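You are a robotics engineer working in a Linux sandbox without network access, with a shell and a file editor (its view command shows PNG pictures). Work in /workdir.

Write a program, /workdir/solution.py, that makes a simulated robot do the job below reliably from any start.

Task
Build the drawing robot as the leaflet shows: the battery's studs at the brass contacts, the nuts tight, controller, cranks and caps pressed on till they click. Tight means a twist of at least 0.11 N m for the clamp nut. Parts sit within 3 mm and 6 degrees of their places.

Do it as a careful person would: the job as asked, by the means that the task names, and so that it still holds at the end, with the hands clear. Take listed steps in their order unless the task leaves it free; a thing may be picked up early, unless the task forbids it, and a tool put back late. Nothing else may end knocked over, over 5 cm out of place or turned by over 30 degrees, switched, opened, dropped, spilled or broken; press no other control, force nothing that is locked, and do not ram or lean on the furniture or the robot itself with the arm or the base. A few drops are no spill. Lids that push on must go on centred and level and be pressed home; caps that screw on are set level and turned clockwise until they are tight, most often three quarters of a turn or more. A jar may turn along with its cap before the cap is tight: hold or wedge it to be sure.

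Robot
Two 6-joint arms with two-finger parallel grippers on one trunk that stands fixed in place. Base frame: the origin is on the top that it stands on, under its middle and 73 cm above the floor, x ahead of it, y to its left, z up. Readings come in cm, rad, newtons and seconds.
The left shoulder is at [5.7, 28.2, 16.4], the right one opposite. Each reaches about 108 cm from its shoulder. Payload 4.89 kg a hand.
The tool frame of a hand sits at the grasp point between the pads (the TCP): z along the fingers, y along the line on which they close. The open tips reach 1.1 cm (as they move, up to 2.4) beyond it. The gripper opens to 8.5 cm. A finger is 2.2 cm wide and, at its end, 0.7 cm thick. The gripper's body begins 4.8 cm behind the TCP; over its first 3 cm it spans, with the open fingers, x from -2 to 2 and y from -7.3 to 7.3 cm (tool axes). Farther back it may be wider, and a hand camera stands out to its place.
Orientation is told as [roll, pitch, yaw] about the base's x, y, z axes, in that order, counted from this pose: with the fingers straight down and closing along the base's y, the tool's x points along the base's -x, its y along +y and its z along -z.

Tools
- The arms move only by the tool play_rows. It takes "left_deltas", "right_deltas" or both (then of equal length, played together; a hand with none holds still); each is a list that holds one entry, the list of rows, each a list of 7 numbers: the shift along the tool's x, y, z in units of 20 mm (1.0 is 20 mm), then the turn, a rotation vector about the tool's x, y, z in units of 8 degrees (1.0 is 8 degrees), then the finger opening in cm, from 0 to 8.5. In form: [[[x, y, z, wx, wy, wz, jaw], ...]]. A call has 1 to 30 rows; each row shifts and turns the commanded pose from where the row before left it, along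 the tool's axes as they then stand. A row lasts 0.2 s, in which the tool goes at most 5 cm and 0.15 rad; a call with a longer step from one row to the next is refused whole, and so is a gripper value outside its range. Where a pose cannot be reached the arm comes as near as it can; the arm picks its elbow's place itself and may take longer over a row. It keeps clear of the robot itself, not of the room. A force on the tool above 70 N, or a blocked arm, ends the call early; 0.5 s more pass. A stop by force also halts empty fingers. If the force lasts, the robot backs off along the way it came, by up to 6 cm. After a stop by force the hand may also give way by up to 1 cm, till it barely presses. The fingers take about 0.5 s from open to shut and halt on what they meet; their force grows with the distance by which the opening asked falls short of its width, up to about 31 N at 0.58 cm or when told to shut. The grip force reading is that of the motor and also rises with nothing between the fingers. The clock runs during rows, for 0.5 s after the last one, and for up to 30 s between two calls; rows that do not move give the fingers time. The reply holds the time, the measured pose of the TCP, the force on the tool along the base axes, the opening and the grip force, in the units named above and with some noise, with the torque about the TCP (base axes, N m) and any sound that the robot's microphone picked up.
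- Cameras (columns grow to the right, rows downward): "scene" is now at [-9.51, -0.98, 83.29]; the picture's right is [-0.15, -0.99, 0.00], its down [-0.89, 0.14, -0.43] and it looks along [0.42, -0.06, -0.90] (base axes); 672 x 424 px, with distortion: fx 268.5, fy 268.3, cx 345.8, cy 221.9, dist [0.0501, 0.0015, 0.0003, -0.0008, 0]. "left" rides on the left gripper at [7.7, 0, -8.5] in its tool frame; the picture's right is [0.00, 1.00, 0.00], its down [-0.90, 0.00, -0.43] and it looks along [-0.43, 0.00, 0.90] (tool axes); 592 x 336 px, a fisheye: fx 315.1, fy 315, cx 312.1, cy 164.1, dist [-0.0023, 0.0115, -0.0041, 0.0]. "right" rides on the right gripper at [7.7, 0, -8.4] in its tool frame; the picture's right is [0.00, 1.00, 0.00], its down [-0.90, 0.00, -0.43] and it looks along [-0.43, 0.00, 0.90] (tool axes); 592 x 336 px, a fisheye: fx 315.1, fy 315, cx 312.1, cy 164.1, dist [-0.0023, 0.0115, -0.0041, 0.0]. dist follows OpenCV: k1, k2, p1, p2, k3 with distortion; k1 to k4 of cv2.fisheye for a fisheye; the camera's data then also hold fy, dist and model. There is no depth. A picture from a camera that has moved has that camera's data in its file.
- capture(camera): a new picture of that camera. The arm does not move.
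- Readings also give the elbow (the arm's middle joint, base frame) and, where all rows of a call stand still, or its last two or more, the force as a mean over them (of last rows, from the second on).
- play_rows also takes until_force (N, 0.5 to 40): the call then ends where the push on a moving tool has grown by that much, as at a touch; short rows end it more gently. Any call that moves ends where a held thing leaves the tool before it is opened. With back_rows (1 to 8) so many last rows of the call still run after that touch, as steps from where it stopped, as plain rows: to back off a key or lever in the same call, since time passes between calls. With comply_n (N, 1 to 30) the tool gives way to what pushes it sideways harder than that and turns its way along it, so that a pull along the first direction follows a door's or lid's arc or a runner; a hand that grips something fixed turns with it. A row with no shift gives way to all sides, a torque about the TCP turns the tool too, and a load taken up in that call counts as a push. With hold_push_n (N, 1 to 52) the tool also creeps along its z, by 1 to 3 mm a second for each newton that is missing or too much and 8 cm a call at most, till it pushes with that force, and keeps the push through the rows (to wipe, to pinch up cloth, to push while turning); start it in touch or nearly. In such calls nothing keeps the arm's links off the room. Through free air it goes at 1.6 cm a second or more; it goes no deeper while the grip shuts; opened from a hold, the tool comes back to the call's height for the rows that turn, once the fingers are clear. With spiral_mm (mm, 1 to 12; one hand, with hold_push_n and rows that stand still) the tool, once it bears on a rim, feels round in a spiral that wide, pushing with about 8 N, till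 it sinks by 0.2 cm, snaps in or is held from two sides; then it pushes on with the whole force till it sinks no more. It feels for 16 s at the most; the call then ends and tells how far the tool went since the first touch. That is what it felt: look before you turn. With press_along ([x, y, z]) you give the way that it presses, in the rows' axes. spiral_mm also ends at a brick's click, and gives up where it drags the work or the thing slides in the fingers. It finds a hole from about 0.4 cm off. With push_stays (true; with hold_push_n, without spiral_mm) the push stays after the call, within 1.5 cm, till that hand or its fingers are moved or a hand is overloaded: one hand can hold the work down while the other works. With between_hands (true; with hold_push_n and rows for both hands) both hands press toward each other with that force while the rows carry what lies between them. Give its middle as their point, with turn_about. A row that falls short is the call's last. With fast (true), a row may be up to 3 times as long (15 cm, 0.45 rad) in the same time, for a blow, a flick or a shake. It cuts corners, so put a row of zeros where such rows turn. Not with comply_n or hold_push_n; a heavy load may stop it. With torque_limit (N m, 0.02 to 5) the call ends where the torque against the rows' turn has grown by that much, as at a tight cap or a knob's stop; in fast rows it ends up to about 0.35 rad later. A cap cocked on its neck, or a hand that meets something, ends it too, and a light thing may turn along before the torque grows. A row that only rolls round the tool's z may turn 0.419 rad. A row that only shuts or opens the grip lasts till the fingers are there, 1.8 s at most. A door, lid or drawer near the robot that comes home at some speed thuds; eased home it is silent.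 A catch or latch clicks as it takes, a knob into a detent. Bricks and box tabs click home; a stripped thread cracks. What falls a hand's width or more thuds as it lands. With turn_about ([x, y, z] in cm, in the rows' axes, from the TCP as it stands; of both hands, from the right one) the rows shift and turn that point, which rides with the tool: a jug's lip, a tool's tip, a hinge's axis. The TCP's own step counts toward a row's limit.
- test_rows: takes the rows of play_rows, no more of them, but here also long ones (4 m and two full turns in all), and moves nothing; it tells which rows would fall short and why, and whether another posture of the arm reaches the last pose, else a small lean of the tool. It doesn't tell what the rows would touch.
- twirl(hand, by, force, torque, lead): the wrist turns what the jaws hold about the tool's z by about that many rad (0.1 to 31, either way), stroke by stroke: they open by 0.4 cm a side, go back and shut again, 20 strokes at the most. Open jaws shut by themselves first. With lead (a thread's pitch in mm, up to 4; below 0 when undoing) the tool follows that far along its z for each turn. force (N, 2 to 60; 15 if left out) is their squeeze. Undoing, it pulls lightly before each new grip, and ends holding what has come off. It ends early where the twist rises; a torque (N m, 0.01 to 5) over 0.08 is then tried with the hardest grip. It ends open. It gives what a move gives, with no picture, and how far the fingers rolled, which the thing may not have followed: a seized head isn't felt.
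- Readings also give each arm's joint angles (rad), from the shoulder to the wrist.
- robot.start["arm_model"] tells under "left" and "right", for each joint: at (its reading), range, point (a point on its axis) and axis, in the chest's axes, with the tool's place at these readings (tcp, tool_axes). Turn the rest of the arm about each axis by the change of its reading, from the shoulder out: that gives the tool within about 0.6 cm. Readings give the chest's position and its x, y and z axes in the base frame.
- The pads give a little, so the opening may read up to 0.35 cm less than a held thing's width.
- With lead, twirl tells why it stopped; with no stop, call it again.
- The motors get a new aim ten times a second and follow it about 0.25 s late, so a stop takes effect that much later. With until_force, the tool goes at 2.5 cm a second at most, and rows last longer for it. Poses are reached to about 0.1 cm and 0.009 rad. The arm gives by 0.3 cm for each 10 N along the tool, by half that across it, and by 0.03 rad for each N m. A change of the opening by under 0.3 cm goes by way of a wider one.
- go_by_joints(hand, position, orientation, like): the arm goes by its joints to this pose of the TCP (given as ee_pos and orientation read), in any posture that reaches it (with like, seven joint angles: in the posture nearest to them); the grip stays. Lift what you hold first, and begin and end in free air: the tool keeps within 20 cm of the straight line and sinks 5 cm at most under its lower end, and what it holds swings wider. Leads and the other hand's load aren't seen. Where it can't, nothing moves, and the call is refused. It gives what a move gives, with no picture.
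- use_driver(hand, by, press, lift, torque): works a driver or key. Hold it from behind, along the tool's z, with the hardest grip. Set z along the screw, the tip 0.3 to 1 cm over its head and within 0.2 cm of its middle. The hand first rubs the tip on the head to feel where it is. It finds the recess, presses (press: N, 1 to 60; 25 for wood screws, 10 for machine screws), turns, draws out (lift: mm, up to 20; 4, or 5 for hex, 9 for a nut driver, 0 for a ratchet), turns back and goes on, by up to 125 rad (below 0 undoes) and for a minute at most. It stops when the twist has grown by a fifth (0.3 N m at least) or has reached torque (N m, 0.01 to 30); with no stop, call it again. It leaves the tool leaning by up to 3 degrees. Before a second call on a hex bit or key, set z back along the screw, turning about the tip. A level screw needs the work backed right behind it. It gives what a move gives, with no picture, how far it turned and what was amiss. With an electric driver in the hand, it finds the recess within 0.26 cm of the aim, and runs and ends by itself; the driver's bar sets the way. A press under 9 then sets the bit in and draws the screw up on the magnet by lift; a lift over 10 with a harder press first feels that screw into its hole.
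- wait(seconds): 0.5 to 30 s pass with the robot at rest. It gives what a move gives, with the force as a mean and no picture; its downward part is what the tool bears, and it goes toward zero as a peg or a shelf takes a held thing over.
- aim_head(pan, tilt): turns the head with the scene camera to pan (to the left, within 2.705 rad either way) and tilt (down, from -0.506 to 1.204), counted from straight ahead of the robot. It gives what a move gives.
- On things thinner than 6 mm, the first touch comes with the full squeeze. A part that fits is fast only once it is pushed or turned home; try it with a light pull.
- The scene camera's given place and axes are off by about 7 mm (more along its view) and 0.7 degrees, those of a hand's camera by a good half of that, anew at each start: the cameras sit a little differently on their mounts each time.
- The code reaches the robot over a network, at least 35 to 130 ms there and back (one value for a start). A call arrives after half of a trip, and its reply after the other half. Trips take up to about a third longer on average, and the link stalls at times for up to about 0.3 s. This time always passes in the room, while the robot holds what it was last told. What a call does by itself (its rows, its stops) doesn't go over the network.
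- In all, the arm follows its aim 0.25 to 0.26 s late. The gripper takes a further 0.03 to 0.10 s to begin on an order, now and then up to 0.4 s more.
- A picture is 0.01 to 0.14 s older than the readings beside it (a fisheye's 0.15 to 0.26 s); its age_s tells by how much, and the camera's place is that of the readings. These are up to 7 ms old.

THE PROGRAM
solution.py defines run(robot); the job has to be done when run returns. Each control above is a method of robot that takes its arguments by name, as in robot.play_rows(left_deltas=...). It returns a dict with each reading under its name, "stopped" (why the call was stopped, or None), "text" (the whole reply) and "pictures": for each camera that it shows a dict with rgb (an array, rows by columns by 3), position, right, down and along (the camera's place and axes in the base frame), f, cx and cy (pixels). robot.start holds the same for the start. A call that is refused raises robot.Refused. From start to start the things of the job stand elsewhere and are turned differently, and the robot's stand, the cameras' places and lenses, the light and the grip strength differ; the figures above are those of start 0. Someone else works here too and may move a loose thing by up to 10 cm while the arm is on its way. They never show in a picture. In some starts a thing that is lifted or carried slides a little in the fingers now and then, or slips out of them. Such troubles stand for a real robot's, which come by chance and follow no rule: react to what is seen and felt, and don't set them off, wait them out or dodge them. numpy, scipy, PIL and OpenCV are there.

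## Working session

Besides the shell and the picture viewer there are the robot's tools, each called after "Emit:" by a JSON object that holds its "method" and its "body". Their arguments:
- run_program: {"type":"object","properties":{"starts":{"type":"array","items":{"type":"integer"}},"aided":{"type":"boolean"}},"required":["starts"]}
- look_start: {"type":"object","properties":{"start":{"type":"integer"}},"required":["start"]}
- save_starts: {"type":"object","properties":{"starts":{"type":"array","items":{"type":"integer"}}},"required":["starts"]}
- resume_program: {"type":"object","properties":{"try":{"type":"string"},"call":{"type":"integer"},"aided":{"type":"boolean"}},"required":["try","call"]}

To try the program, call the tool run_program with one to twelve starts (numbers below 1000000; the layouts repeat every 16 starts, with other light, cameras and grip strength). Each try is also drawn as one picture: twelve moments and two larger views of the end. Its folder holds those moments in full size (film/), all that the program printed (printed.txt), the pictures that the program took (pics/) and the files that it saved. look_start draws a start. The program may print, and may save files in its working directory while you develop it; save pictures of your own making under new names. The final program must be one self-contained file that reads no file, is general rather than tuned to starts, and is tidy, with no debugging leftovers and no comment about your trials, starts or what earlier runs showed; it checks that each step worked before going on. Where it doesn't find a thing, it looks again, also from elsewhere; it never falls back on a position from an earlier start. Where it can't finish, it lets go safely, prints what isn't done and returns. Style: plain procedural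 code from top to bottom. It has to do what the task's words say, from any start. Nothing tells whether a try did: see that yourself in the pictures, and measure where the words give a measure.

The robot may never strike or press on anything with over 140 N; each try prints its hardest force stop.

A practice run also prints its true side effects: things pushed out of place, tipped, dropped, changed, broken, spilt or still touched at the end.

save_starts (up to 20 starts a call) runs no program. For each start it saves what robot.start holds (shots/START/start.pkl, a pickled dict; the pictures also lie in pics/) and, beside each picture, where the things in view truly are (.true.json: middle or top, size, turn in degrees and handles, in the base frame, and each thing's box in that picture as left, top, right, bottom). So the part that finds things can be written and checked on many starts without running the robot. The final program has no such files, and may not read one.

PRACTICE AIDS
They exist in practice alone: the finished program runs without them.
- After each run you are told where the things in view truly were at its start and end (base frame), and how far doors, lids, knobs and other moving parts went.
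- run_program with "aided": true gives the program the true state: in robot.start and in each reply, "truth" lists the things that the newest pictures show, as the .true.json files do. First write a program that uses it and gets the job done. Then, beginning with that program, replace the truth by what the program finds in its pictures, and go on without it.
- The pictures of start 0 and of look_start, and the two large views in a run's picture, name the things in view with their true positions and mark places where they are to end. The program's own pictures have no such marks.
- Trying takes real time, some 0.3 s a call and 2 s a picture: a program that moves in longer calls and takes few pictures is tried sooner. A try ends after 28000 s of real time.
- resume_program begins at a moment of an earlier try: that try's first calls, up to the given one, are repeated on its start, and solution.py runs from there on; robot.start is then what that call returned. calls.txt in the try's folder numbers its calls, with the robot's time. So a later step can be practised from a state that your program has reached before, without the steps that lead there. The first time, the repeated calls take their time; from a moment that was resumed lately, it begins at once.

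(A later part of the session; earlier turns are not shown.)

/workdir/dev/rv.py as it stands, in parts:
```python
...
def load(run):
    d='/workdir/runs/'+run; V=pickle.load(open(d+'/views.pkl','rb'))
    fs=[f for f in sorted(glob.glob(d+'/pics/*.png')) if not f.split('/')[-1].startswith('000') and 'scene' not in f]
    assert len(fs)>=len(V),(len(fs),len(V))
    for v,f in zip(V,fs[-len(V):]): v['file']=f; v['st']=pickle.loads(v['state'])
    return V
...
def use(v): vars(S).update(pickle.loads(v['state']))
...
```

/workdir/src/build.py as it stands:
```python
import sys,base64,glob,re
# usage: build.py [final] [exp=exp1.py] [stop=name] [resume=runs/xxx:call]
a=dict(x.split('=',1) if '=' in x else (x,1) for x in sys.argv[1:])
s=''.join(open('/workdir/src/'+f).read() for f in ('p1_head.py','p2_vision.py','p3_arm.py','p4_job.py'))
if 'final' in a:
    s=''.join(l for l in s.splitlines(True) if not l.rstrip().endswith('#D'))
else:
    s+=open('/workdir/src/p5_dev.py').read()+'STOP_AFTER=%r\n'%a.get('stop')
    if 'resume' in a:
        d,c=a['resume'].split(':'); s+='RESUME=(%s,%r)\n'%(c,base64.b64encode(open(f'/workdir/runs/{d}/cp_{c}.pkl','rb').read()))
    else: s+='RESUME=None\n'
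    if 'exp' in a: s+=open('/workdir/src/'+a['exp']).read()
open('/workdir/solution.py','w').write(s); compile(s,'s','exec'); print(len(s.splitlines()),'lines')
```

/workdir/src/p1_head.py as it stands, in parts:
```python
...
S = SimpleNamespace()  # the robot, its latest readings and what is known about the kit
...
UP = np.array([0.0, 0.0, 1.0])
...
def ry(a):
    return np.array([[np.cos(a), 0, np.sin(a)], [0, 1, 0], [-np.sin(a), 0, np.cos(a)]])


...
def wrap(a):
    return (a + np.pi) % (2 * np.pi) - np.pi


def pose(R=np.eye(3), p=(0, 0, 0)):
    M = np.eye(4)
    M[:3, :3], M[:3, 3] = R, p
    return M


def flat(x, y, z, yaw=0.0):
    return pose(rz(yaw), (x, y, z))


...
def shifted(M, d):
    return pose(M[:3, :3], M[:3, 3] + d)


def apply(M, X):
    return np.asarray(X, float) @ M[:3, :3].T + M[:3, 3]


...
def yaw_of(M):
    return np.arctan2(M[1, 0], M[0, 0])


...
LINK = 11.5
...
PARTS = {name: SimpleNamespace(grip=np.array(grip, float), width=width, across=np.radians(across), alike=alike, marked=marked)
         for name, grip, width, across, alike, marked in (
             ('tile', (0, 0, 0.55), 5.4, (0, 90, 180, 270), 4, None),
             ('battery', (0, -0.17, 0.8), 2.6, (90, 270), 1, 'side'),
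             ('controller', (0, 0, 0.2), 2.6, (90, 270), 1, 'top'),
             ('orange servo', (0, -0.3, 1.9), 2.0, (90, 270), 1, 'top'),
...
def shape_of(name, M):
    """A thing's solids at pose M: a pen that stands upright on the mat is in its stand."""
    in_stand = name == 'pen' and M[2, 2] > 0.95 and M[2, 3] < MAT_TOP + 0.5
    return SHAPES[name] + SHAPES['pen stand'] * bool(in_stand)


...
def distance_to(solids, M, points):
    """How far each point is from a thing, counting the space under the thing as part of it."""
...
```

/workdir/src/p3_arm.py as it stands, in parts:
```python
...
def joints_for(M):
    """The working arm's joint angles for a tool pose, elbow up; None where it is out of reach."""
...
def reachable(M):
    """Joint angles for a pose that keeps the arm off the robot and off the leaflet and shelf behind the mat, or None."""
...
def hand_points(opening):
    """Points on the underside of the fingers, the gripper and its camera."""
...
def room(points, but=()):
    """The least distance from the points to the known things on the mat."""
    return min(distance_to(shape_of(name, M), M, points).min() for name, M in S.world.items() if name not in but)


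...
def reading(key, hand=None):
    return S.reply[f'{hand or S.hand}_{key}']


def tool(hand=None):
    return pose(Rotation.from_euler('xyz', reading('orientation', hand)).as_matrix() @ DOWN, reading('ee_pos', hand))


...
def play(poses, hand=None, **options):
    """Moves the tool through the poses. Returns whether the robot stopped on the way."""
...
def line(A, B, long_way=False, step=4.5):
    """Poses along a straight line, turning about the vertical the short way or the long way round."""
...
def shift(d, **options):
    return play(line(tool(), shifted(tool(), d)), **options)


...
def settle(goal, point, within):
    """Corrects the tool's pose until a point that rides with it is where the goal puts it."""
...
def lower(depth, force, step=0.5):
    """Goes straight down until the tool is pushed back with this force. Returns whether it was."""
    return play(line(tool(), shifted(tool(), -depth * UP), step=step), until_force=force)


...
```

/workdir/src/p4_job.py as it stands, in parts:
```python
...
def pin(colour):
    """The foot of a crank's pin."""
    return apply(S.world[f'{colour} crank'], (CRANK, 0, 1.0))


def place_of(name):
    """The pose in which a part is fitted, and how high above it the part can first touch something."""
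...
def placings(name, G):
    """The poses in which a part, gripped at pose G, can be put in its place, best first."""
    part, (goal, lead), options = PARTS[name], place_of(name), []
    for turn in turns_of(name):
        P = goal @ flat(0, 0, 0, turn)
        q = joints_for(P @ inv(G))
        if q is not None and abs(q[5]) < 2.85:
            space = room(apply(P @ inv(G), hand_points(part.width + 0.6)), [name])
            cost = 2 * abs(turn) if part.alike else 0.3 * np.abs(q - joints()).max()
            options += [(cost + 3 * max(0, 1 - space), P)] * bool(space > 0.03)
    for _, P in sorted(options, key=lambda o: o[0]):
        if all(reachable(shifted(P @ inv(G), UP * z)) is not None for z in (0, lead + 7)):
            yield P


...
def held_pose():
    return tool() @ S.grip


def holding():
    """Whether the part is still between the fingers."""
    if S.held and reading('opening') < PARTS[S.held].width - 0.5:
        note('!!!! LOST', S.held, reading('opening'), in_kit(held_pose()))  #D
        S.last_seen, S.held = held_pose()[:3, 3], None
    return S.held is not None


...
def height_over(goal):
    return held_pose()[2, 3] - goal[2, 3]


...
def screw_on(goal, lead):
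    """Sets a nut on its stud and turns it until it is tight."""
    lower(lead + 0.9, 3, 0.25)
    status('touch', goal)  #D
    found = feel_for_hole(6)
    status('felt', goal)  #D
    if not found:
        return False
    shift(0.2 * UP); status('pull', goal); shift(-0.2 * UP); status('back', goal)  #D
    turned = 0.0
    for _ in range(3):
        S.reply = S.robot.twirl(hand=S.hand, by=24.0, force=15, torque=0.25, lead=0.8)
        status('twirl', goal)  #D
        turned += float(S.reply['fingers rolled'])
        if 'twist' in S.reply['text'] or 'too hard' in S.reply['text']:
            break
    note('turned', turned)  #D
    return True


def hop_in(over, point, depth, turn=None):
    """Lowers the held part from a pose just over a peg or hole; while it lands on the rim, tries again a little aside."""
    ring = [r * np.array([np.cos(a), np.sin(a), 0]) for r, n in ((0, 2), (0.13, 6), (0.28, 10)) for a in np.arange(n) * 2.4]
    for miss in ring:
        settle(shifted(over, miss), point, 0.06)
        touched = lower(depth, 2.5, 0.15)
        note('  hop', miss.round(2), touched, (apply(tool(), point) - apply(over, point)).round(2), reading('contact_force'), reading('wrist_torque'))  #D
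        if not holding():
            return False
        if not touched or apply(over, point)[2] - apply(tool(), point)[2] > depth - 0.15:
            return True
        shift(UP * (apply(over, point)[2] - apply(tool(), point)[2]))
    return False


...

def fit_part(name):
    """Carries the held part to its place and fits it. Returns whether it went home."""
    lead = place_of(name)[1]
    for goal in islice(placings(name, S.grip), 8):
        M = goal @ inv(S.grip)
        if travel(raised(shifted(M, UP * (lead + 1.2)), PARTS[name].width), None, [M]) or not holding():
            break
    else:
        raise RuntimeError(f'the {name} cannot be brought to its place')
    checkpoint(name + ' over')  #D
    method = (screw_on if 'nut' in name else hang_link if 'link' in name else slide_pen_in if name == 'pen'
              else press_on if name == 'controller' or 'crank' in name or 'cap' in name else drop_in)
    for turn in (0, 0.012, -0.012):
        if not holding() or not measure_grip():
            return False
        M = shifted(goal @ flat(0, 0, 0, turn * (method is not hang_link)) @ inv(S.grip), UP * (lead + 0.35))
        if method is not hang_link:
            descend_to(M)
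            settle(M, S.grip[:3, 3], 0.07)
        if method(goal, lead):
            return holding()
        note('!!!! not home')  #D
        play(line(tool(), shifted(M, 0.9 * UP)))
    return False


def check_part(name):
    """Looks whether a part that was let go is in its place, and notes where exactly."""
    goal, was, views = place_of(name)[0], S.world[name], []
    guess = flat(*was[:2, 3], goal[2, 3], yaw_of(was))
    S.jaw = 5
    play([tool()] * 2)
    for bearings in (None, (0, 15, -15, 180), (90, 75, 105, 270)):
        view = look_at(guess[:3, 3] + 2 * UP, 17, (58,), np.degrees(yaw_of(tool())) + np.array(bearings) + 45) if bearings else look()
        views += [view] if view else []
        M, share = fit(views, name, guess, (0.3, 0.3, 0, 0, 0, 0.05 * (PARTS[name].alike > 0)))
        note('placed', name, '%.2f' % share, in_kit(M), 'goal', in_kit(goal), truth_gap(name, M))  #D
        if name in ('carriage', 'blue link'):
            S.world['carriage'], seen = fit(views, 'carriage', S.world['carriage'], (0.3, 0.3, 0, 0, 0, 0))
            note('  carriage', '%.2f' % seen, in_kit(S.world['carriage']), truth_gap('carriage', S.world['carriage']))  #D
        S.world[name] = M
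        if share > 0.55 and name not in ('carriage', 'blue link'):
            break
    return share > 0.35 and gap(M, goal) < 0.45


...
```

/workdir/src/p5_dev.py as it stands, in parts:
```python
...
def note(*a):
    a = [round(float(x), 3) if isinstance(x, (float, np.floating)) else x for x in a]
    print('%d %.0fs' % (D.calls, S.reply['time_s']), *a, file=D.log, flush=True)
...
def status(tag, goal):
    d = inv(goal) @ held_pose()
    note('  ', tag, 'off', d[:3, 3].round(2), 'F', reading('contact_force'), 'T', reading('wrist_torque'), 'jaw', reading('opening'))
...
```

```bash
cd /workdir; grep calib runs/014_start3/log.txt; sed -n '/CHECKPOINT orange crank$/,$p' runs/014_start3/log.txt | cut -c1-200 | grep -v "TEXT play_rows stopped" | head -150
```

```text
4 9s calib 0.982 [39.916  5.221] 44.619 [ 0.006  0.016 -0.082] [-0.007  0.002  0.001]
7 12s calib 0.964 [39.933  5.314] 44.683 [-0.074  0.003 -0.1  ] [-0.007  0.002  0.001]
10 15s calib 0.95 [39.924  5.319] 44.572 [-0.059  0.016 -0.091] [-0.006  0.001  0.003]
13 18s calib 0.951 [39.934  5.321] 44.485 [-0.03   0.04  -0.089] [-0.005 -0.001  0.004]
16 22s calib 0.952 [39.933  5.321] 44.42 [ 0.003  0.016 -0.091] [-0.006 -0.002  0.005]
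22 28s calib 0.885 [39.939  5.313] 45.055 [-0.115  0.005 -0.095] [-0.007  0.003 -0.004]
193 543s == CHECKPOINT orange crank
195 545s grasp orange crank True lean 0 dir 155
196 545s measured 0.894 [ 15.94   1.51  -0.88 -25.08] T[-0.1 -0.  -0. ] y45 t0
198 550s closed 1.4 39.9 [1.1, -0.3, -0.1]
199 550s grip 0.85 [-0.05  0.   -0.  ] free 0.84 [-0.04  0.   -0.02] [ 0.   -0.01 -0.  ] T[-0.2 -0.   0. ] y45 t0
201 552s == CHECKPOINT orange crank over
202 552s grip 0.97 [ 0.    0.02 -0.  ] free 0.97 [ 0.04  0.02 -0.03] [-0. -0.  0.] T[-0.2 -0.   0. ] y45 t0
205 555s    touch off [-0.01 -0.08  0.86] F [0.8, 0.6, 1.0] T [-0.01, 0.03, 0.0] jaw 1.4
206 557s    pushed off [ 0.01 -0.06  0.86] F [0.8, -0.1, 1.5] T [-0.04, 0.02, -0.02] jaw 1.4
207 557s    TEXT play_rows the right tool went since the first touch: [-0.11, 0.18, -0.82] | heard: snap | stopped in row 2 (right hand): it sank and bears again, or is held from two sides; the comman
207 562s    pushed off [-0.05  0.13  0.04] F [-0.1, 0.5, 0.8] T [-0.06, -0.03, -0.02] jaw 1.4
208 563s    home off [-0.04  0.13  0.04] F [0.5, -0.9, 0.1] T [-0.03, -0.05, -0.02] jaw 1.4
212 566s placed orange crank 0.94 [  3.     5.01   4.   -25.23] goal [  3.02   4.94   4.   -25.  ] T[-0.2 -0.   0.1] y45 t0
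212 566s == CHECKPOINT blue crank
214 569s grasp blue crank True lean 0 dir -155
215 569s measured 0.583 [ -16.03    1.6    -0.88 -154.72] T[ 0.   0.2 -0. ] y45 t0
218 574s closed 1.39 39.7 [0.4, -0.4, 0.1]
219 574s grip 0.78 [ 0.03  0.02 -0.  ] free 0.81 [ 0.05  0.01 -0.11] [ 0.01 -0.    0.  ] T[0.1 0.2 0. ] y45 t1
221 576s == CHECKPOINT blue crank over
222 576s grip 0.99 [ 0.03 -0.05 -0.  ] free 1.00 [ 0.08 -0.03 -0.12] [0.   0.01 0.  ] T[ 0.1  0.2 -0. ] y45 t1
226 579s    TEXT play_rows heard: snap
226 581s    touch off [-0.04 -0.04  0.06] F [-0.8, 0.0, -1.1] T [0.04, 0.09, 0.06] jaw 1.39
227 582s    home off [-0.05 -0.    0.03] F [-0.1, -0.5, 0.4] T [-0.01, -0.01, -0.01] jaw 1.39
231 586s placed blue crank 0.88 [  -3.02    5.05    4.   -153.92] goal [  -3.02    4.92    4.   -155.  ] T[0.1 0.2 0.1] y46 t0
231 586s == CHECKPOINT spacer
233 588s grasp spacer True lean 0 dir 135
234 588s measured 0.792 [27.5  -2.02 -0.88  0.  ] T[ 0.  -0.1  0. ] y45 t0
238 595s closed 1.81 39.9 [-0.7, -0.3, 0.2]
239 595s grip 1.00 [-0.08  0.02 -0.  ] free 1.00 [-0.03  0.01 -0.05] [ 0.  0. -0.] T[-0.1 -0.   0.1] y45 t0
241 597s == CHECKPOINT spacer over
242 597s grip 1.00 [ 0.02  0.02 -0.  ] free 1.00 [ 0.09  0.02 -0.1 ] [-0. -0.  0.] T[-0. -0.  0.] y60 t0
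245 602s    touch off [ 0.01 -0.12 -0.14] F [0.6, 0.3, 0.7] T [0.01, -0.01, -0.02] jaw 1.81
249 605s placed spacer 0.75 [ 7.83  2.62  5.   15.07] goal [  7.98   2.67   5.   -45.05] T[ 0.1 -0.   0. ] y59 t0
249 605s == CHECKPOINT carriage
251 607s grasp carriage True lean 0 dir 165
252 607s measured 0.954 [26.55 -9.03 -0.88  0.  ] T[-0.1 -0.   0. ] y45 t0
255 612s closed 2.45 40.7 [-0.1, -0.1, -0.4]
256 612s grip 0.88 [ 0.08 -0.02  0.  ] free 0.89 [ 0.09 -0.01 -0.05] [-0.   -0.01 -0.  ] T[ 0. -0.  0.] y45 t0
258 615s == CHECKPOINT carriage over
259 615s grip 0.96 [-0.    0.02 -0.  ] free 0.96 [-0.02  0.03 -0.02] [-0.   -0.01 -0.  ] T[ 0.   0.1 -0.1] y60 t0
264 622s    touch off [0.03 0.02 0.04] F [0.2, -0.1, -0.3] T [0.0, -0.04, -0.03] jaw 2.45
268 625s placed carriage 0.81 [ 0.09 -5.58  1.2  14.78] goal [  0.03  -5.64   1.2  -45.05] T[ 0. -0.  0.] y60 t0
268 625s   carriage 0.80 [ 0.02 -5.57  1.24 14.78] T[ 0.1 -0.  -0. ] y60 t0
271 627s placed carriage 0.83 [ 0.08 -5.59  1.2  14.78] goal [  0.03  -5.64   1.2  -45.05] T[ 0.1 -0.   0. ] y60 t0
271 627s   carriage 0.83 [ 0.08 -5.59  1.2  14.78] T[ 0.1 -0.   0. ] y60 t0
274 629s placed carriage 0.87 [ 0.09 -5.59  1.2  14.78] goal [  0.03  -5.64   1.2  -45.05] T[ 0. -0.  0.] y60 t0
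274 629s   carriage 0.87 [ 0.09 -5.59  1.2  14.78] T[ 0. -0.  0.] y60 t0
274 629s == CHECKPOINT blue link
276 632s grasp blue link True lean 0 dir -90
277 632s measured 0.613 [-34.51  11.09  -0.88 -90.09] T[0.1 0.  0. ] y-45 t0
279 637s closed 1.22 39.9 [0.2, -0.8, 0.1]
280 637s grip 0.55 [ 0.03 -0.06 -0.  ] free 0.54 [ 0.02 -0.05 -0.03] [-0.01 -0.    0.01] T[0. 0. 0.] y-45 t0
282 640s == CHECKPOINT blue link over
283 640s grip 0.99 [-0.02  0.04 -0.  ] free 0.99 [-0.02  0.04 -0.07] [-0.   -0.   -0.01] T[ 0. -0. -0.] y0 t0
286 644s   hop [0. 0. 0.] False [-0.01  0.06 -0.89] [-0.7, 0.0, 0.1] [-0.01, 0.01, -0.03]
287 645s   hop [0. 0. 0.] False [ 0.01 -0.03 -0.67] [0.2, -0.1, 0.9] [-0.01, -0.04, 0.04]
288 646s    level off [0.06 0.05 0.92] F [0.0, -0.5, -0.1] T [0.01, 0.01, 0.04] jaw 1.22
289 648s    down off [0.03 0.01 0.05] F [-0.5, -0.1, 0.0] T [-0.02, -0.01, 0.05] jaw 1.22
293 651s placed blue link 0.99 [ -7.91   2.65   5.   -45.43] goal [ -7.95   2.63   5.   -45.63] T[ 0. -0.  0.] y0 t0
293 651s   carriage 0.96 [ 0.11 -5.53  1.2  14.78] T[0.1 0.  0. ] y60 t0
296 655s placed blue link 0.97 [ -7.89   2.65   5.   -45.46] goal [ -7.95   2.63   5.   -45.63] T[ 0.  -0.1  0. ] y0 t0
296 655s   carriage 0.93 [ 0.12 -5.53  1.2  14.78] T[0.1 0.  0. ] y60 t0
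299 657s placed blue link 0.96 [ -7.89   2.64   5.   -45.43] goal [ -7.95   2.63   5.   -45.63] T[ 0.  -0.1  0. ] y0 t0
299 657s   carriage 0.90 [ 0.13 -5.53  1.2  14.78] T[0.1 0.  0. ] y60 t0
299 657s == CHECKPOINT orange link
301 660s grasp orange link False lean 9 dir 90
302 660s measured 0.764 [ 34.48  11.    -0.88 -90.01] T[0.1 0.  0. ] y-45 t0
305 666s closed 1.26 40.5 [0.0, -0.4, 0.2]
306 666s grip 0.69 [-0.01 -0.14 -0.02] free 0.71 [-0.01 -0.1   0.07] [-0.05 -0.01 -0.  ] T[ 0.1  0.  -0. ] y-45 t0
313 678s grasp orange link True lean 0 dir 90
314 678s measured 0.747 [-17.15  14.31  -0.88 -90.04] T[-0.  0.  0.] y-45 t0
316 683s closed 1.2 39.8 [0.5, 0.4, 0.1]
317 683s grip 0.66 [ 0.02 -0.05 -0.  ] free 0.67 [ 0.04 -0.05 -0.04] [ 0.01 -0.   -0.  ] T[ 0.1 -0.  -0. ] y-45 t1
319 685s == CHECKPOINT orange link over
320 685s grip 0.92 [-0.03 -0.05 -0.01] free 0.91 [ 0.01 -0.05 -0.25] [ 0.01  0.02 -0.  ] T[0.1 0.  0. ] y-89 t1
327 692s   hop [0. 0. 0.] False [ 0.06  0.05 -0.91] [0.1, -0.3, 0.8] [0.02, -0.02, 0.02]
329 695s   hop [0. 0. 0.] True [-0.03 -0.04 -0.32] [-0.8, -0.6, 1.2] [-0.05, -0.01, -0.03]
331 697s   hop [-0.  0.  0.] True [-0.01 -0.02 -0.33] [0.0, 0.6, 0.1] [-0.02, 0.01, -0.02]
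335 701s   hop [0.13 0.   0.  ] True [ 0.19  0.02 -0.25] [0.5, 0.0, 0.9] [0.03, -0.01, -0.01]
340 706s   hop [-0.1   0.09  0.  ] True [ 0.02  0.12 -0.27] [-0.2, 0.5, -0.2] [0.05, 0.03, -0.06]
344 709s   hop [ 0.01 -0.13  0.  ] True [ 0.01 -0.1  -0.33] [0.8, 0.3, 0.2] [-0.01, 0.01, -0.01]
347 712s   hop [0.08 0.1  0.  ] True [ 0.11  0.1  -0.26] [-1.1, 0.4, -0.1] [0.05, 0.02, -0.04]
354 718s   hop [-0.13 -0.02  0.  ] True [-0.17 -0.08 -0.33] [-0.4, -1.0, 0.9] [-0.05, 0.0, 0.02]
357 721s   hop [ 0.11 -0.07  0.  ] True [ 0.15 -0.03 -0.28] [0.9, 0.5, 0.1] [0.07, 0.01, -0.04]
360 724s   hop [0.28 0.   0.  ] True [ 0.31  0.09 -0.3 ] [-1.6, -0.2, -0.7] [-0.02, 0.05, -0.08]
364 728s   hop [-0.21  0.19  0.  ] True [-0.2   0.18 -0.25] [0.9, 0.8, 0.1] [0.07, -0.02, -0.04]
369 733s   hop [ 0.02 -0.28  0.  ] True [-0.03 -0.35 -0.28] [-0.4, -0.5, 0.6] [0.01, -0.03, 0.02]
373 736s   hop [0.17 0.22 0.  ] True [ 0.25  0.32 -0.23] [-0.3, 0.6, 0.6] [0.05, -0.03, -0.01]
376 739s   hop [-0.28 -0.05  0.  ] True [-0.24 -0.05 -0.33] [0.1, 1.1, 0.9] [-0.09, 0.02, -0.04]
379 742s   hop [ 0.24 -0.15  0.  ] True [ 0.26 -0.12 -0.29] [-0.2, 0.0, 0.3] [0.04, -0.01, -0.08]
383 746s   hop [-0.07  0.27  0.  ] True [-0.01  0.33 -0.23] [0.5, 0.5, 0.7] [0.08, -0.02, -0.04]
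386 749s   hop [-0.13 -0.25  0.  ] True [-0.02 -0.18 -0.31] [-0.2, 0.1, 0.9] [0.02, -0.02, -0.01]
391 754s   hop [0.26 0.1  0.  ] True [ 0.3   0.15 -0.24] [-1.0, 0.5, 1.1] [0.05, 0.01, -0.04]
394 757s   hop [-0.26  0.11  0.  ] True [-0.27  0.14 -0.31] [-0.7, 0.1, 0.3] [-0.06, -0.01, -0.04]
395 758s !!!! not home
397 759s grip 0.96 [ 0.02  0.06 -0.  ] free 0.96 [ 0.08  0.05 -0.24] [0.   0.01 0.  ] T[ 0. -0.  0.] y-89 t1
399 762s   hop [0. 0. 0.] False [ 0.02  0.12 -0.85] [0.1, 0.0, 0.2] [0.02, -0.06, 0.0]
403 765s   hop [0. 0. 0.] True [-0.02  0.04 -0.3 ] [-0.3, 0.5, 1.4] [-0.04, 0.02, -0.01]
405 768s   hop [-0.  0.  0.] True [-0.03 -0.06 -0.32] [0.2, -0.5, 0.4] [-0.02, 0.0, -0.02]
411 773s   hop [0.13 0.   0.  ] True [ 0.1  -0.05 -0.3 ] [0.4, 1.5, 0.2] [-0.06, 0.04, -0.02]
414 776s   hop [-0.1   0.09  0.  ] True [-0.12  0.1  -0.3 ] [-0.5, -0.3, 0.7] [-0.03, -0.01, 0.0]
417 779s   hop [ 0.01 -0.13  0.  ] True [ 0.   -0.15 -0.3 ] [0.8, 0.0, 1.5] [0.01, -0.01, 0.02]
420 782s   hop [0.08 0.1  0.  ] True [ 0.14  0.17 -0.26] [0.3, 0.7, 0.8] [0.02, 0.0, -0.02]
423 785s   hop [-0.13 -0.02  0.  ] True [-0.09  0.01 -0.32] [-0.3, -0.8, 0.1] [-0.01, -0.01, -0.02]
427 789s   hop [ 0.11 -0.07  0.  ] True [ 0.13 -0.01 -0.3 ] [-0.2, 1.1, 0.4] [-0.01, -0.03, -0.03]
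433 794s   hop [0.28 0.   0.  ] True [ 0.28  0.04 -0.25] [-0.6, -0.2, 0.1] [0.01, 0.05, -0.09]
437 798s   hop [-0.21  0.19  0.  ] True [-0.16  0.17 -0.29] [-0.9, 0.1, -0.1] [-0.01, 0.0, -0.01]
441 802s   hop [ 0.02 -0.28  0.  ] True [ 0.06 -0.22 -0.31] [0.3, 0.2, 0.1] [0.03, 0.0, -0.02]
449 808s   hop [0.17 0.22 0.  ] True [ 0.25  0.22 -0.21] [-0.1, 0.1, 1.1] [0.01, 0.0, -0.04]
452 812s   hop [-0.28 -0.05  0.  ] True [-0.22 -0.   -0.32] [-0.3, 0.8, 1.2] [-0.03, -0.01, 0.02]
459 818s   hop [ 0.24 -0.15  0.  ] True [ 0.21 -0.13 -0.29] [-0.2, 0.0, -0.1] [0.04, 0.0, -0.01]
462 821s   hop [-0.07  0.27  0.  ] True [ 0.    0.29 -0.27] [-0.2, -0.5, 1.1] [0.0, 0.02, -0.03]
467 825s   hop [-0.13 -0.25  0.  ] True [-0.06 -0.2  -0.32] [-1.1, 0.2, 1.5] [0.06, -0.07, 0.02]
471 829s   hop [0.26 0.1  0.  ] True [ 0.23  0.19 -0.23] [0.2, 0.1, 1.3] [0.05, 0.03, -0.02]
474 832s   hop [-0.26  0.11  0.  ] True [-0.26  0.13 -0.3 ] [-0.1, -0.4, 0.4] [0.04, 0.03, -0.01]
475 833s !!!! not home
477 834s grip 0.94 [ 0.05 -0.   -0.  ] free 0.94 [ 0.1  -0.02 -0.23] [ 0.01  0.02 -0.  ] T[-0.  0. -0.] y-89 t1
480 838s   hop [0. 0. 0.] False [-0.01 -0.02 -0.99] [0.9, -0.2, 0.5] [0.03, 0.0, -0.02]
481 840s   hop [0. 0. 0.] True [-0.05  0.01 -0.37] [0.3, 0.1, 0.7] [-0.08, -0.01, -0.01]
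489 846s   hop [-0.  0.  0.] True [ 0.03 -0.02 -0.36] [-0.9, 0.6, 0.8] [-0.02, -0.02, 0.0]
492 850s   hop [0.13 0.   0.  ] True [ 0.23  0.03 -0.25] [0.5, 0.0, 1.2] [0.06, -0.03, -0.04]
495 853s   hop [-0.1   0.09  0.  ] True [-0.08  0.09 -0.31] [1.0, 0.5, 0.0] [-0.02, 0.02, 0.01]
498 856s   hop [ 0.01 -0.13  0.  ] True [ 0.12 -0.11 -0.25] [-0.2, 1.1, -0.6] [0.06, 0.0, 0.0]
501 859s   hop [0.08 0.1  0.  ] True [ 0.13  0.12 -0.25] [0.4, 0.3, 2.2] [0.06, -0.01, -0.07]
504 862s   hop [-0.13 -0.02  0.  ] True [-0.14 -0.04 -0.32] [-0.1, 0.0, 1.5] [-0.01, 0.02, -0.02]
507 865s   hop [ 0.11 -0.07  0.  ] True [ 0.18 -0.07 -0.27] [0.1, -0.4, -0.7] [0.06, 0.02, -0.06]
511 869s   hop [0.28 0.   0.  ] True [ 0.37  0.1  -0.27] [-1.0, 0.4, 0.8] [0.06, 0.04, -0.09]
514 872s   hop [-0.21  0.19  0.  ] True [-0.16  0.15 -0.31] [-0.3, -0.1, 0.4] [-0.04, 0.02, -0.01]
522 878s   hop [ 0.02 -0.28  0.  ] True [-0.02 -0.3  -0.29] [0.1, 0.3, 0.7] [0.01, 0.03, -0.01]
526 882s   hop [0.17 0.22 0.  ] True [ 0.13  0.35 -0.2 ] [-0.4, -0.4, 0.3] [0.04, 0.0, 0.0]
529 885s   hop [-0.28 -0.05  0.  ] True [-0.19 -0.04 -0.29] [0.3, -0.4, 0.2] [0.02, 0.0, -0.04]
532 888s   hop [ 0.24 -0.15  0.  ] True [ 0.29 -0.15 -0.26] [-0.1, 0.6, 0.3] [0.04, 0.01, -0.07]
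535 891s   hop [-0.07  0.27  0.  ] True [-0.    0.36 -0.26] [0.4, 0.2, 1.1] [0.03, 0.01, -0.02]
538 894s   hop [-0.13 -0.25  0.  ] True [-0.13 -0.24 -0.25] [-0.1, -0.5, 0.3] [0.03, -0.01, 0.01]
542 898s   hop [0.26 0.1  0.  ] True [ 0.28  0.18 -0.24] [0.5, 0.3, 1.1] [0.02, -0.02, -0.01]
546 902s   hop [-0.26  0.11  0.  ] True [-0.23  0.07 -0.3 ] [-0.7, 0.9, -0.5] [0.02, -0.01, -0.03]
547 903s !!!! not home
555 913s grasp orange link True lean 0 dir 76
556 913s measured 0.805 [ -15.52   14.05   -0.88 -103.97] T[0.1 0.1 0. ] y-59 t0
558 918s closed 1.19 40.2 [0.2, 0.2, 0.5]
559 918s grip 0.69 [ 0.02 -0.02 -0.  ] free 0.71 [ 0.03 -0.02 -0.02] [ 0.01 -0.    0.  ] T[ 0.   0.1 -0. ] y-59 t0
561 920s == CHECKPOINT orange link over
562 920s grip 0.93 [ 0.02 -0.02 -0.  ] free 0.96 [ 0.04 -0.02 -0.18] [-0.01  0.01 -0.  ] T[ 0.  -0.1  0. ] y-89 t0
565 924s   hop [0. 0. 0.] False [-0.01 -0.01 -1.  ] [1.1, -0.1, -0.6] [-0.03, 0.01, -0.03]
566 926s   hop [0. 0. 0.] True [-0.05 -0.01 -0.39] [0.5, 0.2, 0.5] [-0.04, -0.01, 0.01]
568 928s   hop [-0.  0.  0.] True [-0.05 -0.03 -0.39] [-0.4, -0.5, 0.4] [-0.03, 0.0, 0.04]
572 932s   hop [0.13 0.   0.  ] True [ 0.2   0.06 -0.21] [0.2, 0.5, 1.1] [0.08, -0.01, -0.04]
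577 937s   hop [-0.1   0.09  0.  ] True [-0.18  0.07 -0.38] [-0.6, -0.1, 1.9] [-0.04, 0.02, 0.0]
580 940s   hop [ 0.01 -0.13  0.  ] True [-0.02 -0.08 -0.35] [-0.2, 0.8, 0.7] [-0.01, 0.02, -0.02]
585 944s   hop [0.08 0.1  0.  ] True [ 0.11  0.17 -0.24] [0.7, 0.3, 0.8] [0.03, -0.01, -0.01]
```

```bash
cd /workdir; cat dev/rv.py; ls runs/014_start0 | head -50; cat dev/t25.py
```

```text
import sys,pickle,glob,os,time,json
exec(''.join(open('/workdir/src/'+f).read() for f in ('p1_head.py','p2_vision.py','p3_arm.py','p4_job.py')))
np.set_printoptions(precision=3,suppress=True,linewidth=200)
def note(*a): pass
def load(run):
    d='/workdir/runs/'+run; V=pickle.load(open(d+'/views.pkl','rb'))
    fs=[f for f in sorted(glob.glob(d+'/pics/*.png')) if not f.split('/')[-1].startswith('000') and 'scene' not in f]
    assert len(fs)>=len(V),(len(fs),len(V))
    for v,f in zip(V,fs[-len(V):]): v['file']=f; v['st']=pickle.loads(v['state'])
    return V
def view_of(v):
    p=json.load(open(v['file'][:-4]+'.json')); p['rgb']=cv2.imread(v['file'])[...,::-1].copy()
    w=make_view(p,v['tool'],v['opening']); w.rgb=p['rgb']; return w
def use(v): vars(S).update(pickle.loads(v['state']))
def overlay(view,items,box=None,scale=3):
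    img=cv2.resize(view.rgb,None,fx=scale,fy=scale,interpolation=cv2.INTER_CUBIC); al=[]
    for name,M in items:
        X,n,s=outline(view,name,M); uv=pixels(view,apply(inv(camera(view))@M,X)); al.append(uv)
        for u in uv: cv2.circle(img,tuple(np.rint((u+.5)*scale-.5).astype(int)),1,(255,0,255),-1)
    if box:
        uv=np.vstack(al); c=((uv.min(0)+uv.max(0))/2 if len(uv) else np.array([300,170]))*scale
        img=cv2.getRectSubPix(img,box,tuple(map(float,c)))
    return img
def save(imgs,cols,f='/workdir/dev/o.png'):
    while len(imgs)%cols: imgs.append(imgs[0]*0)
    cv2.imwrite(f,np.vstack([np.hstack(imgs[i:i+cols]) for i in range(0,len(imgs),cols)])[...,::-1])
calls.txt
cp_104.pkl
cp_113.pkl
cp_122.pkl
cp_130.pkl
cp_139.pkl
cp_149.pkl
cp_157.pkl
cp_166.pkl
cp_178.pkl
cp_186.pkl
cp_202.pkl
cp_49.pkl
cp_58.pkl
cp_67.pkl
cp_77.pkl
cp_86.pkl
cp_95.pkl
film
film.png
log.txt
pics
printed.txt
solution.py
views.pkl
from rv import *
SHAPES['carriage']=[rod(WHITE,0,0,0,0.42,1.69,0.53),rod(WHITE,0,0,0.42,3.8,1.25,0.53),rod(WHITE,0,0,3.8,5.62,0.8,0.53),rod(WHITE,0,0,5.62,5.85,0.68,0.53)]
imgs=[]
for run in ('011_start0','011_start1','011_start3'):
  V=load(run); idx=[i for i,v in enumerate(V) if v['st']['held']=='carriage']
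  for i in (idx[0]-1,idx[0],idx[-1]+1):
        v=V[i]; use(v); w=view_of(v)
        P=w.tool@S.grip if S.held else S.world['carriage']; S.world.pop('carriage',None)
        M,sh=fit([w],'carriage',P,(.3,.3,0,0,0,0),(5,3,2)); F,s2=fit([w],'carriage',P,(.3,.3,.3,0,0,0),(5,3,2)); print(run,i,'%.2f %.2f'%(sh,s2),(inv(S.world['base'])@M)[:3,3],(inv(M)@F)[:3,3])
        if run!='011_start3': imgs.append(overlay(w,[('carriage',M)],(420,480),2.6 if S.held else 3.5))
save(imgs,3)
```

```bash
cd /workdir/dev; cat > t30.py <<'E'
from rv import *
V=load('014_start0'); v=V[-2]; use(v); print(S.held, v['call'])
name='orange crank'
goal,lead=place_of(name); print(inv(S.world['base'])@goal)
G=S.grip
for dy in (0,-.13):
    G=shifted(S.grip,[0,dy,0])
    pts=apply(goal@inv(G),hand_points(PARTS[name].width+0.6))
    for n,M in S.world.items():
        d=distance_to(shape_of(n,M),M,pts)
        if d.min()<1: print(n,d.min().round(2),hand_points(2.0)[d.argmin()].round(2), apply(inv(S.world['base']),pts[d.argmin()]).round(2), (inv(S.world['base'])@M)[:3,3])
    print(joints_for(goal@inv(G)), [reachable(shifted(goal@inv(G),UP*z)) for z in (0,7.8)])
E
python3 t30.py
```

```text
orange crank 213
[[ 0.906  0.423  0.     2.873]
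 [-0.423  0.906  0.     5.085]
 [ 0.     0.     1.     4.   ]
 [ 0.     0.     0.     1.   ]]
orange servo 0.65 [ 1.1  -1.    2.41] [3.35 3.76 4.28] [2.92  6.084 0.   ]
bar 0.02 [1.1  1.7  2.41] [4.49 6.2  4.29] [0.139 7.105 3.62 ]
second nut 0.22 [0.   2.   0.91] [5.62 6.01 5.79] [6.177 7.208 4.62 ]
[0.788 0.278 1.971 2.248 1.568 0.439] [array([0.788, 0.278, 1.971, 2.248, 1.568, 0.439]), array([0.788, 0.171, 1.871, 2.041, 1.568, 0.439])]
orange servo 0.58 [ 1.1  -1.    2.41] [3.41 3.88 4.28] [2.92  6.084 0.   ]
bar -0.32 [1.1  1.7  2.41] [4.55 6.32 4.29] [0.139 7.105 3.62 ]
second nut 0.09 [0.   2.   0.91] [5.67 6.13 5.79] [6.177 7.208 4.62 ]
[0.791 0.279 1.969 2.247 1.568 0.442] [array([0.791, 0.279, 1.969, 2.247, 1.568, 0.442]), array([0.791, 0.173, 1.868, 2.041, 1.568, 0.442])]
```

```bash
cd /workdir/src && python3 - <<'E'
import re
s=open('p4_job.py').read()
a=s.index('def hop_in'); b=s.index('def fit_part')
s=s[:a]+'''def hop_in(over, under, point):
    """Moves the held part from just over a peg or hole onto it; while it lands on the rim, tries again a little aside.

    point, in the tool's frame, is the spot of the part that has to find the peg or hole."""
    ring = [r * np.array([np.cos(a), np.sin(a), 0]) for r, n in ((0, 2), (0.13, 6), (0.26, 10)) for a in np.arange(n) * 2.4]
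    for miss in ring:
        settle(shifted(over, miss), point, 0.06)
        start = tool()
        touched = play(line(start, under @ inv(over) @ start, step=0.15), until_force=2.5)
        note('  hop', miss.round(2), touched, (apply(tool(), point) - apply(under, point)).round(2), reading('contact_force'), reading('wrist_torque'))  #D
        if not holding():
            return False
        if not touched or (apply(tool(), point) - apply(under, point))[2] < 0.15:
            return True
        play(line(tool(), start))
    return False


def slide_down(goal):
    """Slides a part that is on its peg or in its hole down to its seat."""
    play(line(tool(), shifted(tool(), -UP * (height_over(goal) + 0.3)), step=0.3), until_force=4, comply_n=2)
    status('down', goal)  #D
    return height_over(goal) < 0.3


def thread_on(goal, lead):
    """For the spacer and the pen, which have little play."""
    over = shifted(goal, UP * (lead + 0.35)) @ inv(S.grip)
    return hop_in(over, shifted(over, -UP * (2.0 if S.held == 'pen' else 1.0)), S.grip[:3, 3]) and slide_down(goal)


def press_cap_on(goal, lead):
    over = shifted(goal, UP * (lead + 0.35)) @ inv(S.grip)
    S.heard = ''
    if not hop_in(over, shifted(over, -0.85 * UP), S.grip[:3, 3]):
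        return False
    for force in (8, 16, 28):
        if 'snap' not in S.heard:
            lower(height_over(goal) + 0.7, force, 0.15)
            status('pushed', goal)  #D
    return 'snap' in S.heard


def hang_link(goal, lead):
    """Tilts the link to put its large eye on the loose carriage first, and then its small eye on the pin."""
    pin_top, neck_top = goal[2, 3] + 1.9, S.world['carriage'][2, 3] + 6
    to_large_eye, foot = pose(p=(LINK, 0, 0)), pin(S.held.split()[0])
    large, small = apply(S.grip, (LINK, 0, 0)), S.grip[:3, 3]

    def tilted(z_large, z_small):
        eye = shifted(goal @ to_large_eye, UP * (z_large - goal[2, 3]))
        return eye @ pose(ry((z_small - z_large) / LINK)) @ inv(to_large_eye) @ inv(S.grip)

    if not hop_in(tilted(neck_top + 0.4, pin_top + 1.1), tilted(neck_top - 0.5, pin_top + 0.25), large):
        return False
    way = (apply(tool(), large) - foot)[:2]
    aim = pose(p=foot) @ flat(0, 0, 0, wrap(np.arctan2(way[1], way[0]) - yaw_of(goal))) @ pose(p=-foot)
    over, under = tilted(neck_top - 0.5, pin_top + 0.25), tilted(neck_top - 0.65, pin_top - 0.5)
    over, under = (aim @ shifted(M, (foot - apply(M, small)) * [1, 1, 0]) for M in (over, under))
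    if not hop_in(over, under, small):
        return False
    P = held_pose()
    play(line(tool(), flat(*P[:2, 3], goal[2, 3] + 0.4, yaw_of(P)) @ inv(S.grip), step=0.15), until_force=4)
    status('level', goal)  #D
    lower(height_over(goal) + 0.3, 4, 0.25)
    status('down', goal)  #D
    return True


'''+s[b:]
s=s.replace('''    method = (screw_on if 'nut' in name else hang_link if 'link' in name else slide_pen_in if name == 'pen'
              else press_on if name == 'controller' or 'crank' in name or 'cap' in name else drop_in)''','''    method = {'nut': screw_on, 'link': hang_link, 'pen': thread_on, 'spacer': thread_on, 'cap': press_cap_on,
              'controller': press_on, 'crank': press_on}.get(name.split()[-1], drop_in)''')
s=s.replace('''            space = room(apply(P @ inv(G), hand_points(part.width + 0.6)), [name])''','''            space = room(apply(P @ inv(G), hand_points(part.width + 0.2)), [name])''')
s=s.replace('''        S.world[name] = M
        if share > 0.55''','''        S.world[name] = M if name.split()[-1] in ('crank', 'carriage', 'link') else flat(*goal[:3, 3], yaw_of(goal))
        if share > 0.55''')
s=s.replace('''    shift(0.2 * UP); status('pull', goal); shift(-0.2 * UP); status('back', goal)  #D\n''','')
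open('p4_job.py','w').write(s)
E
python3 build.py
```

```text
1300 lines
```

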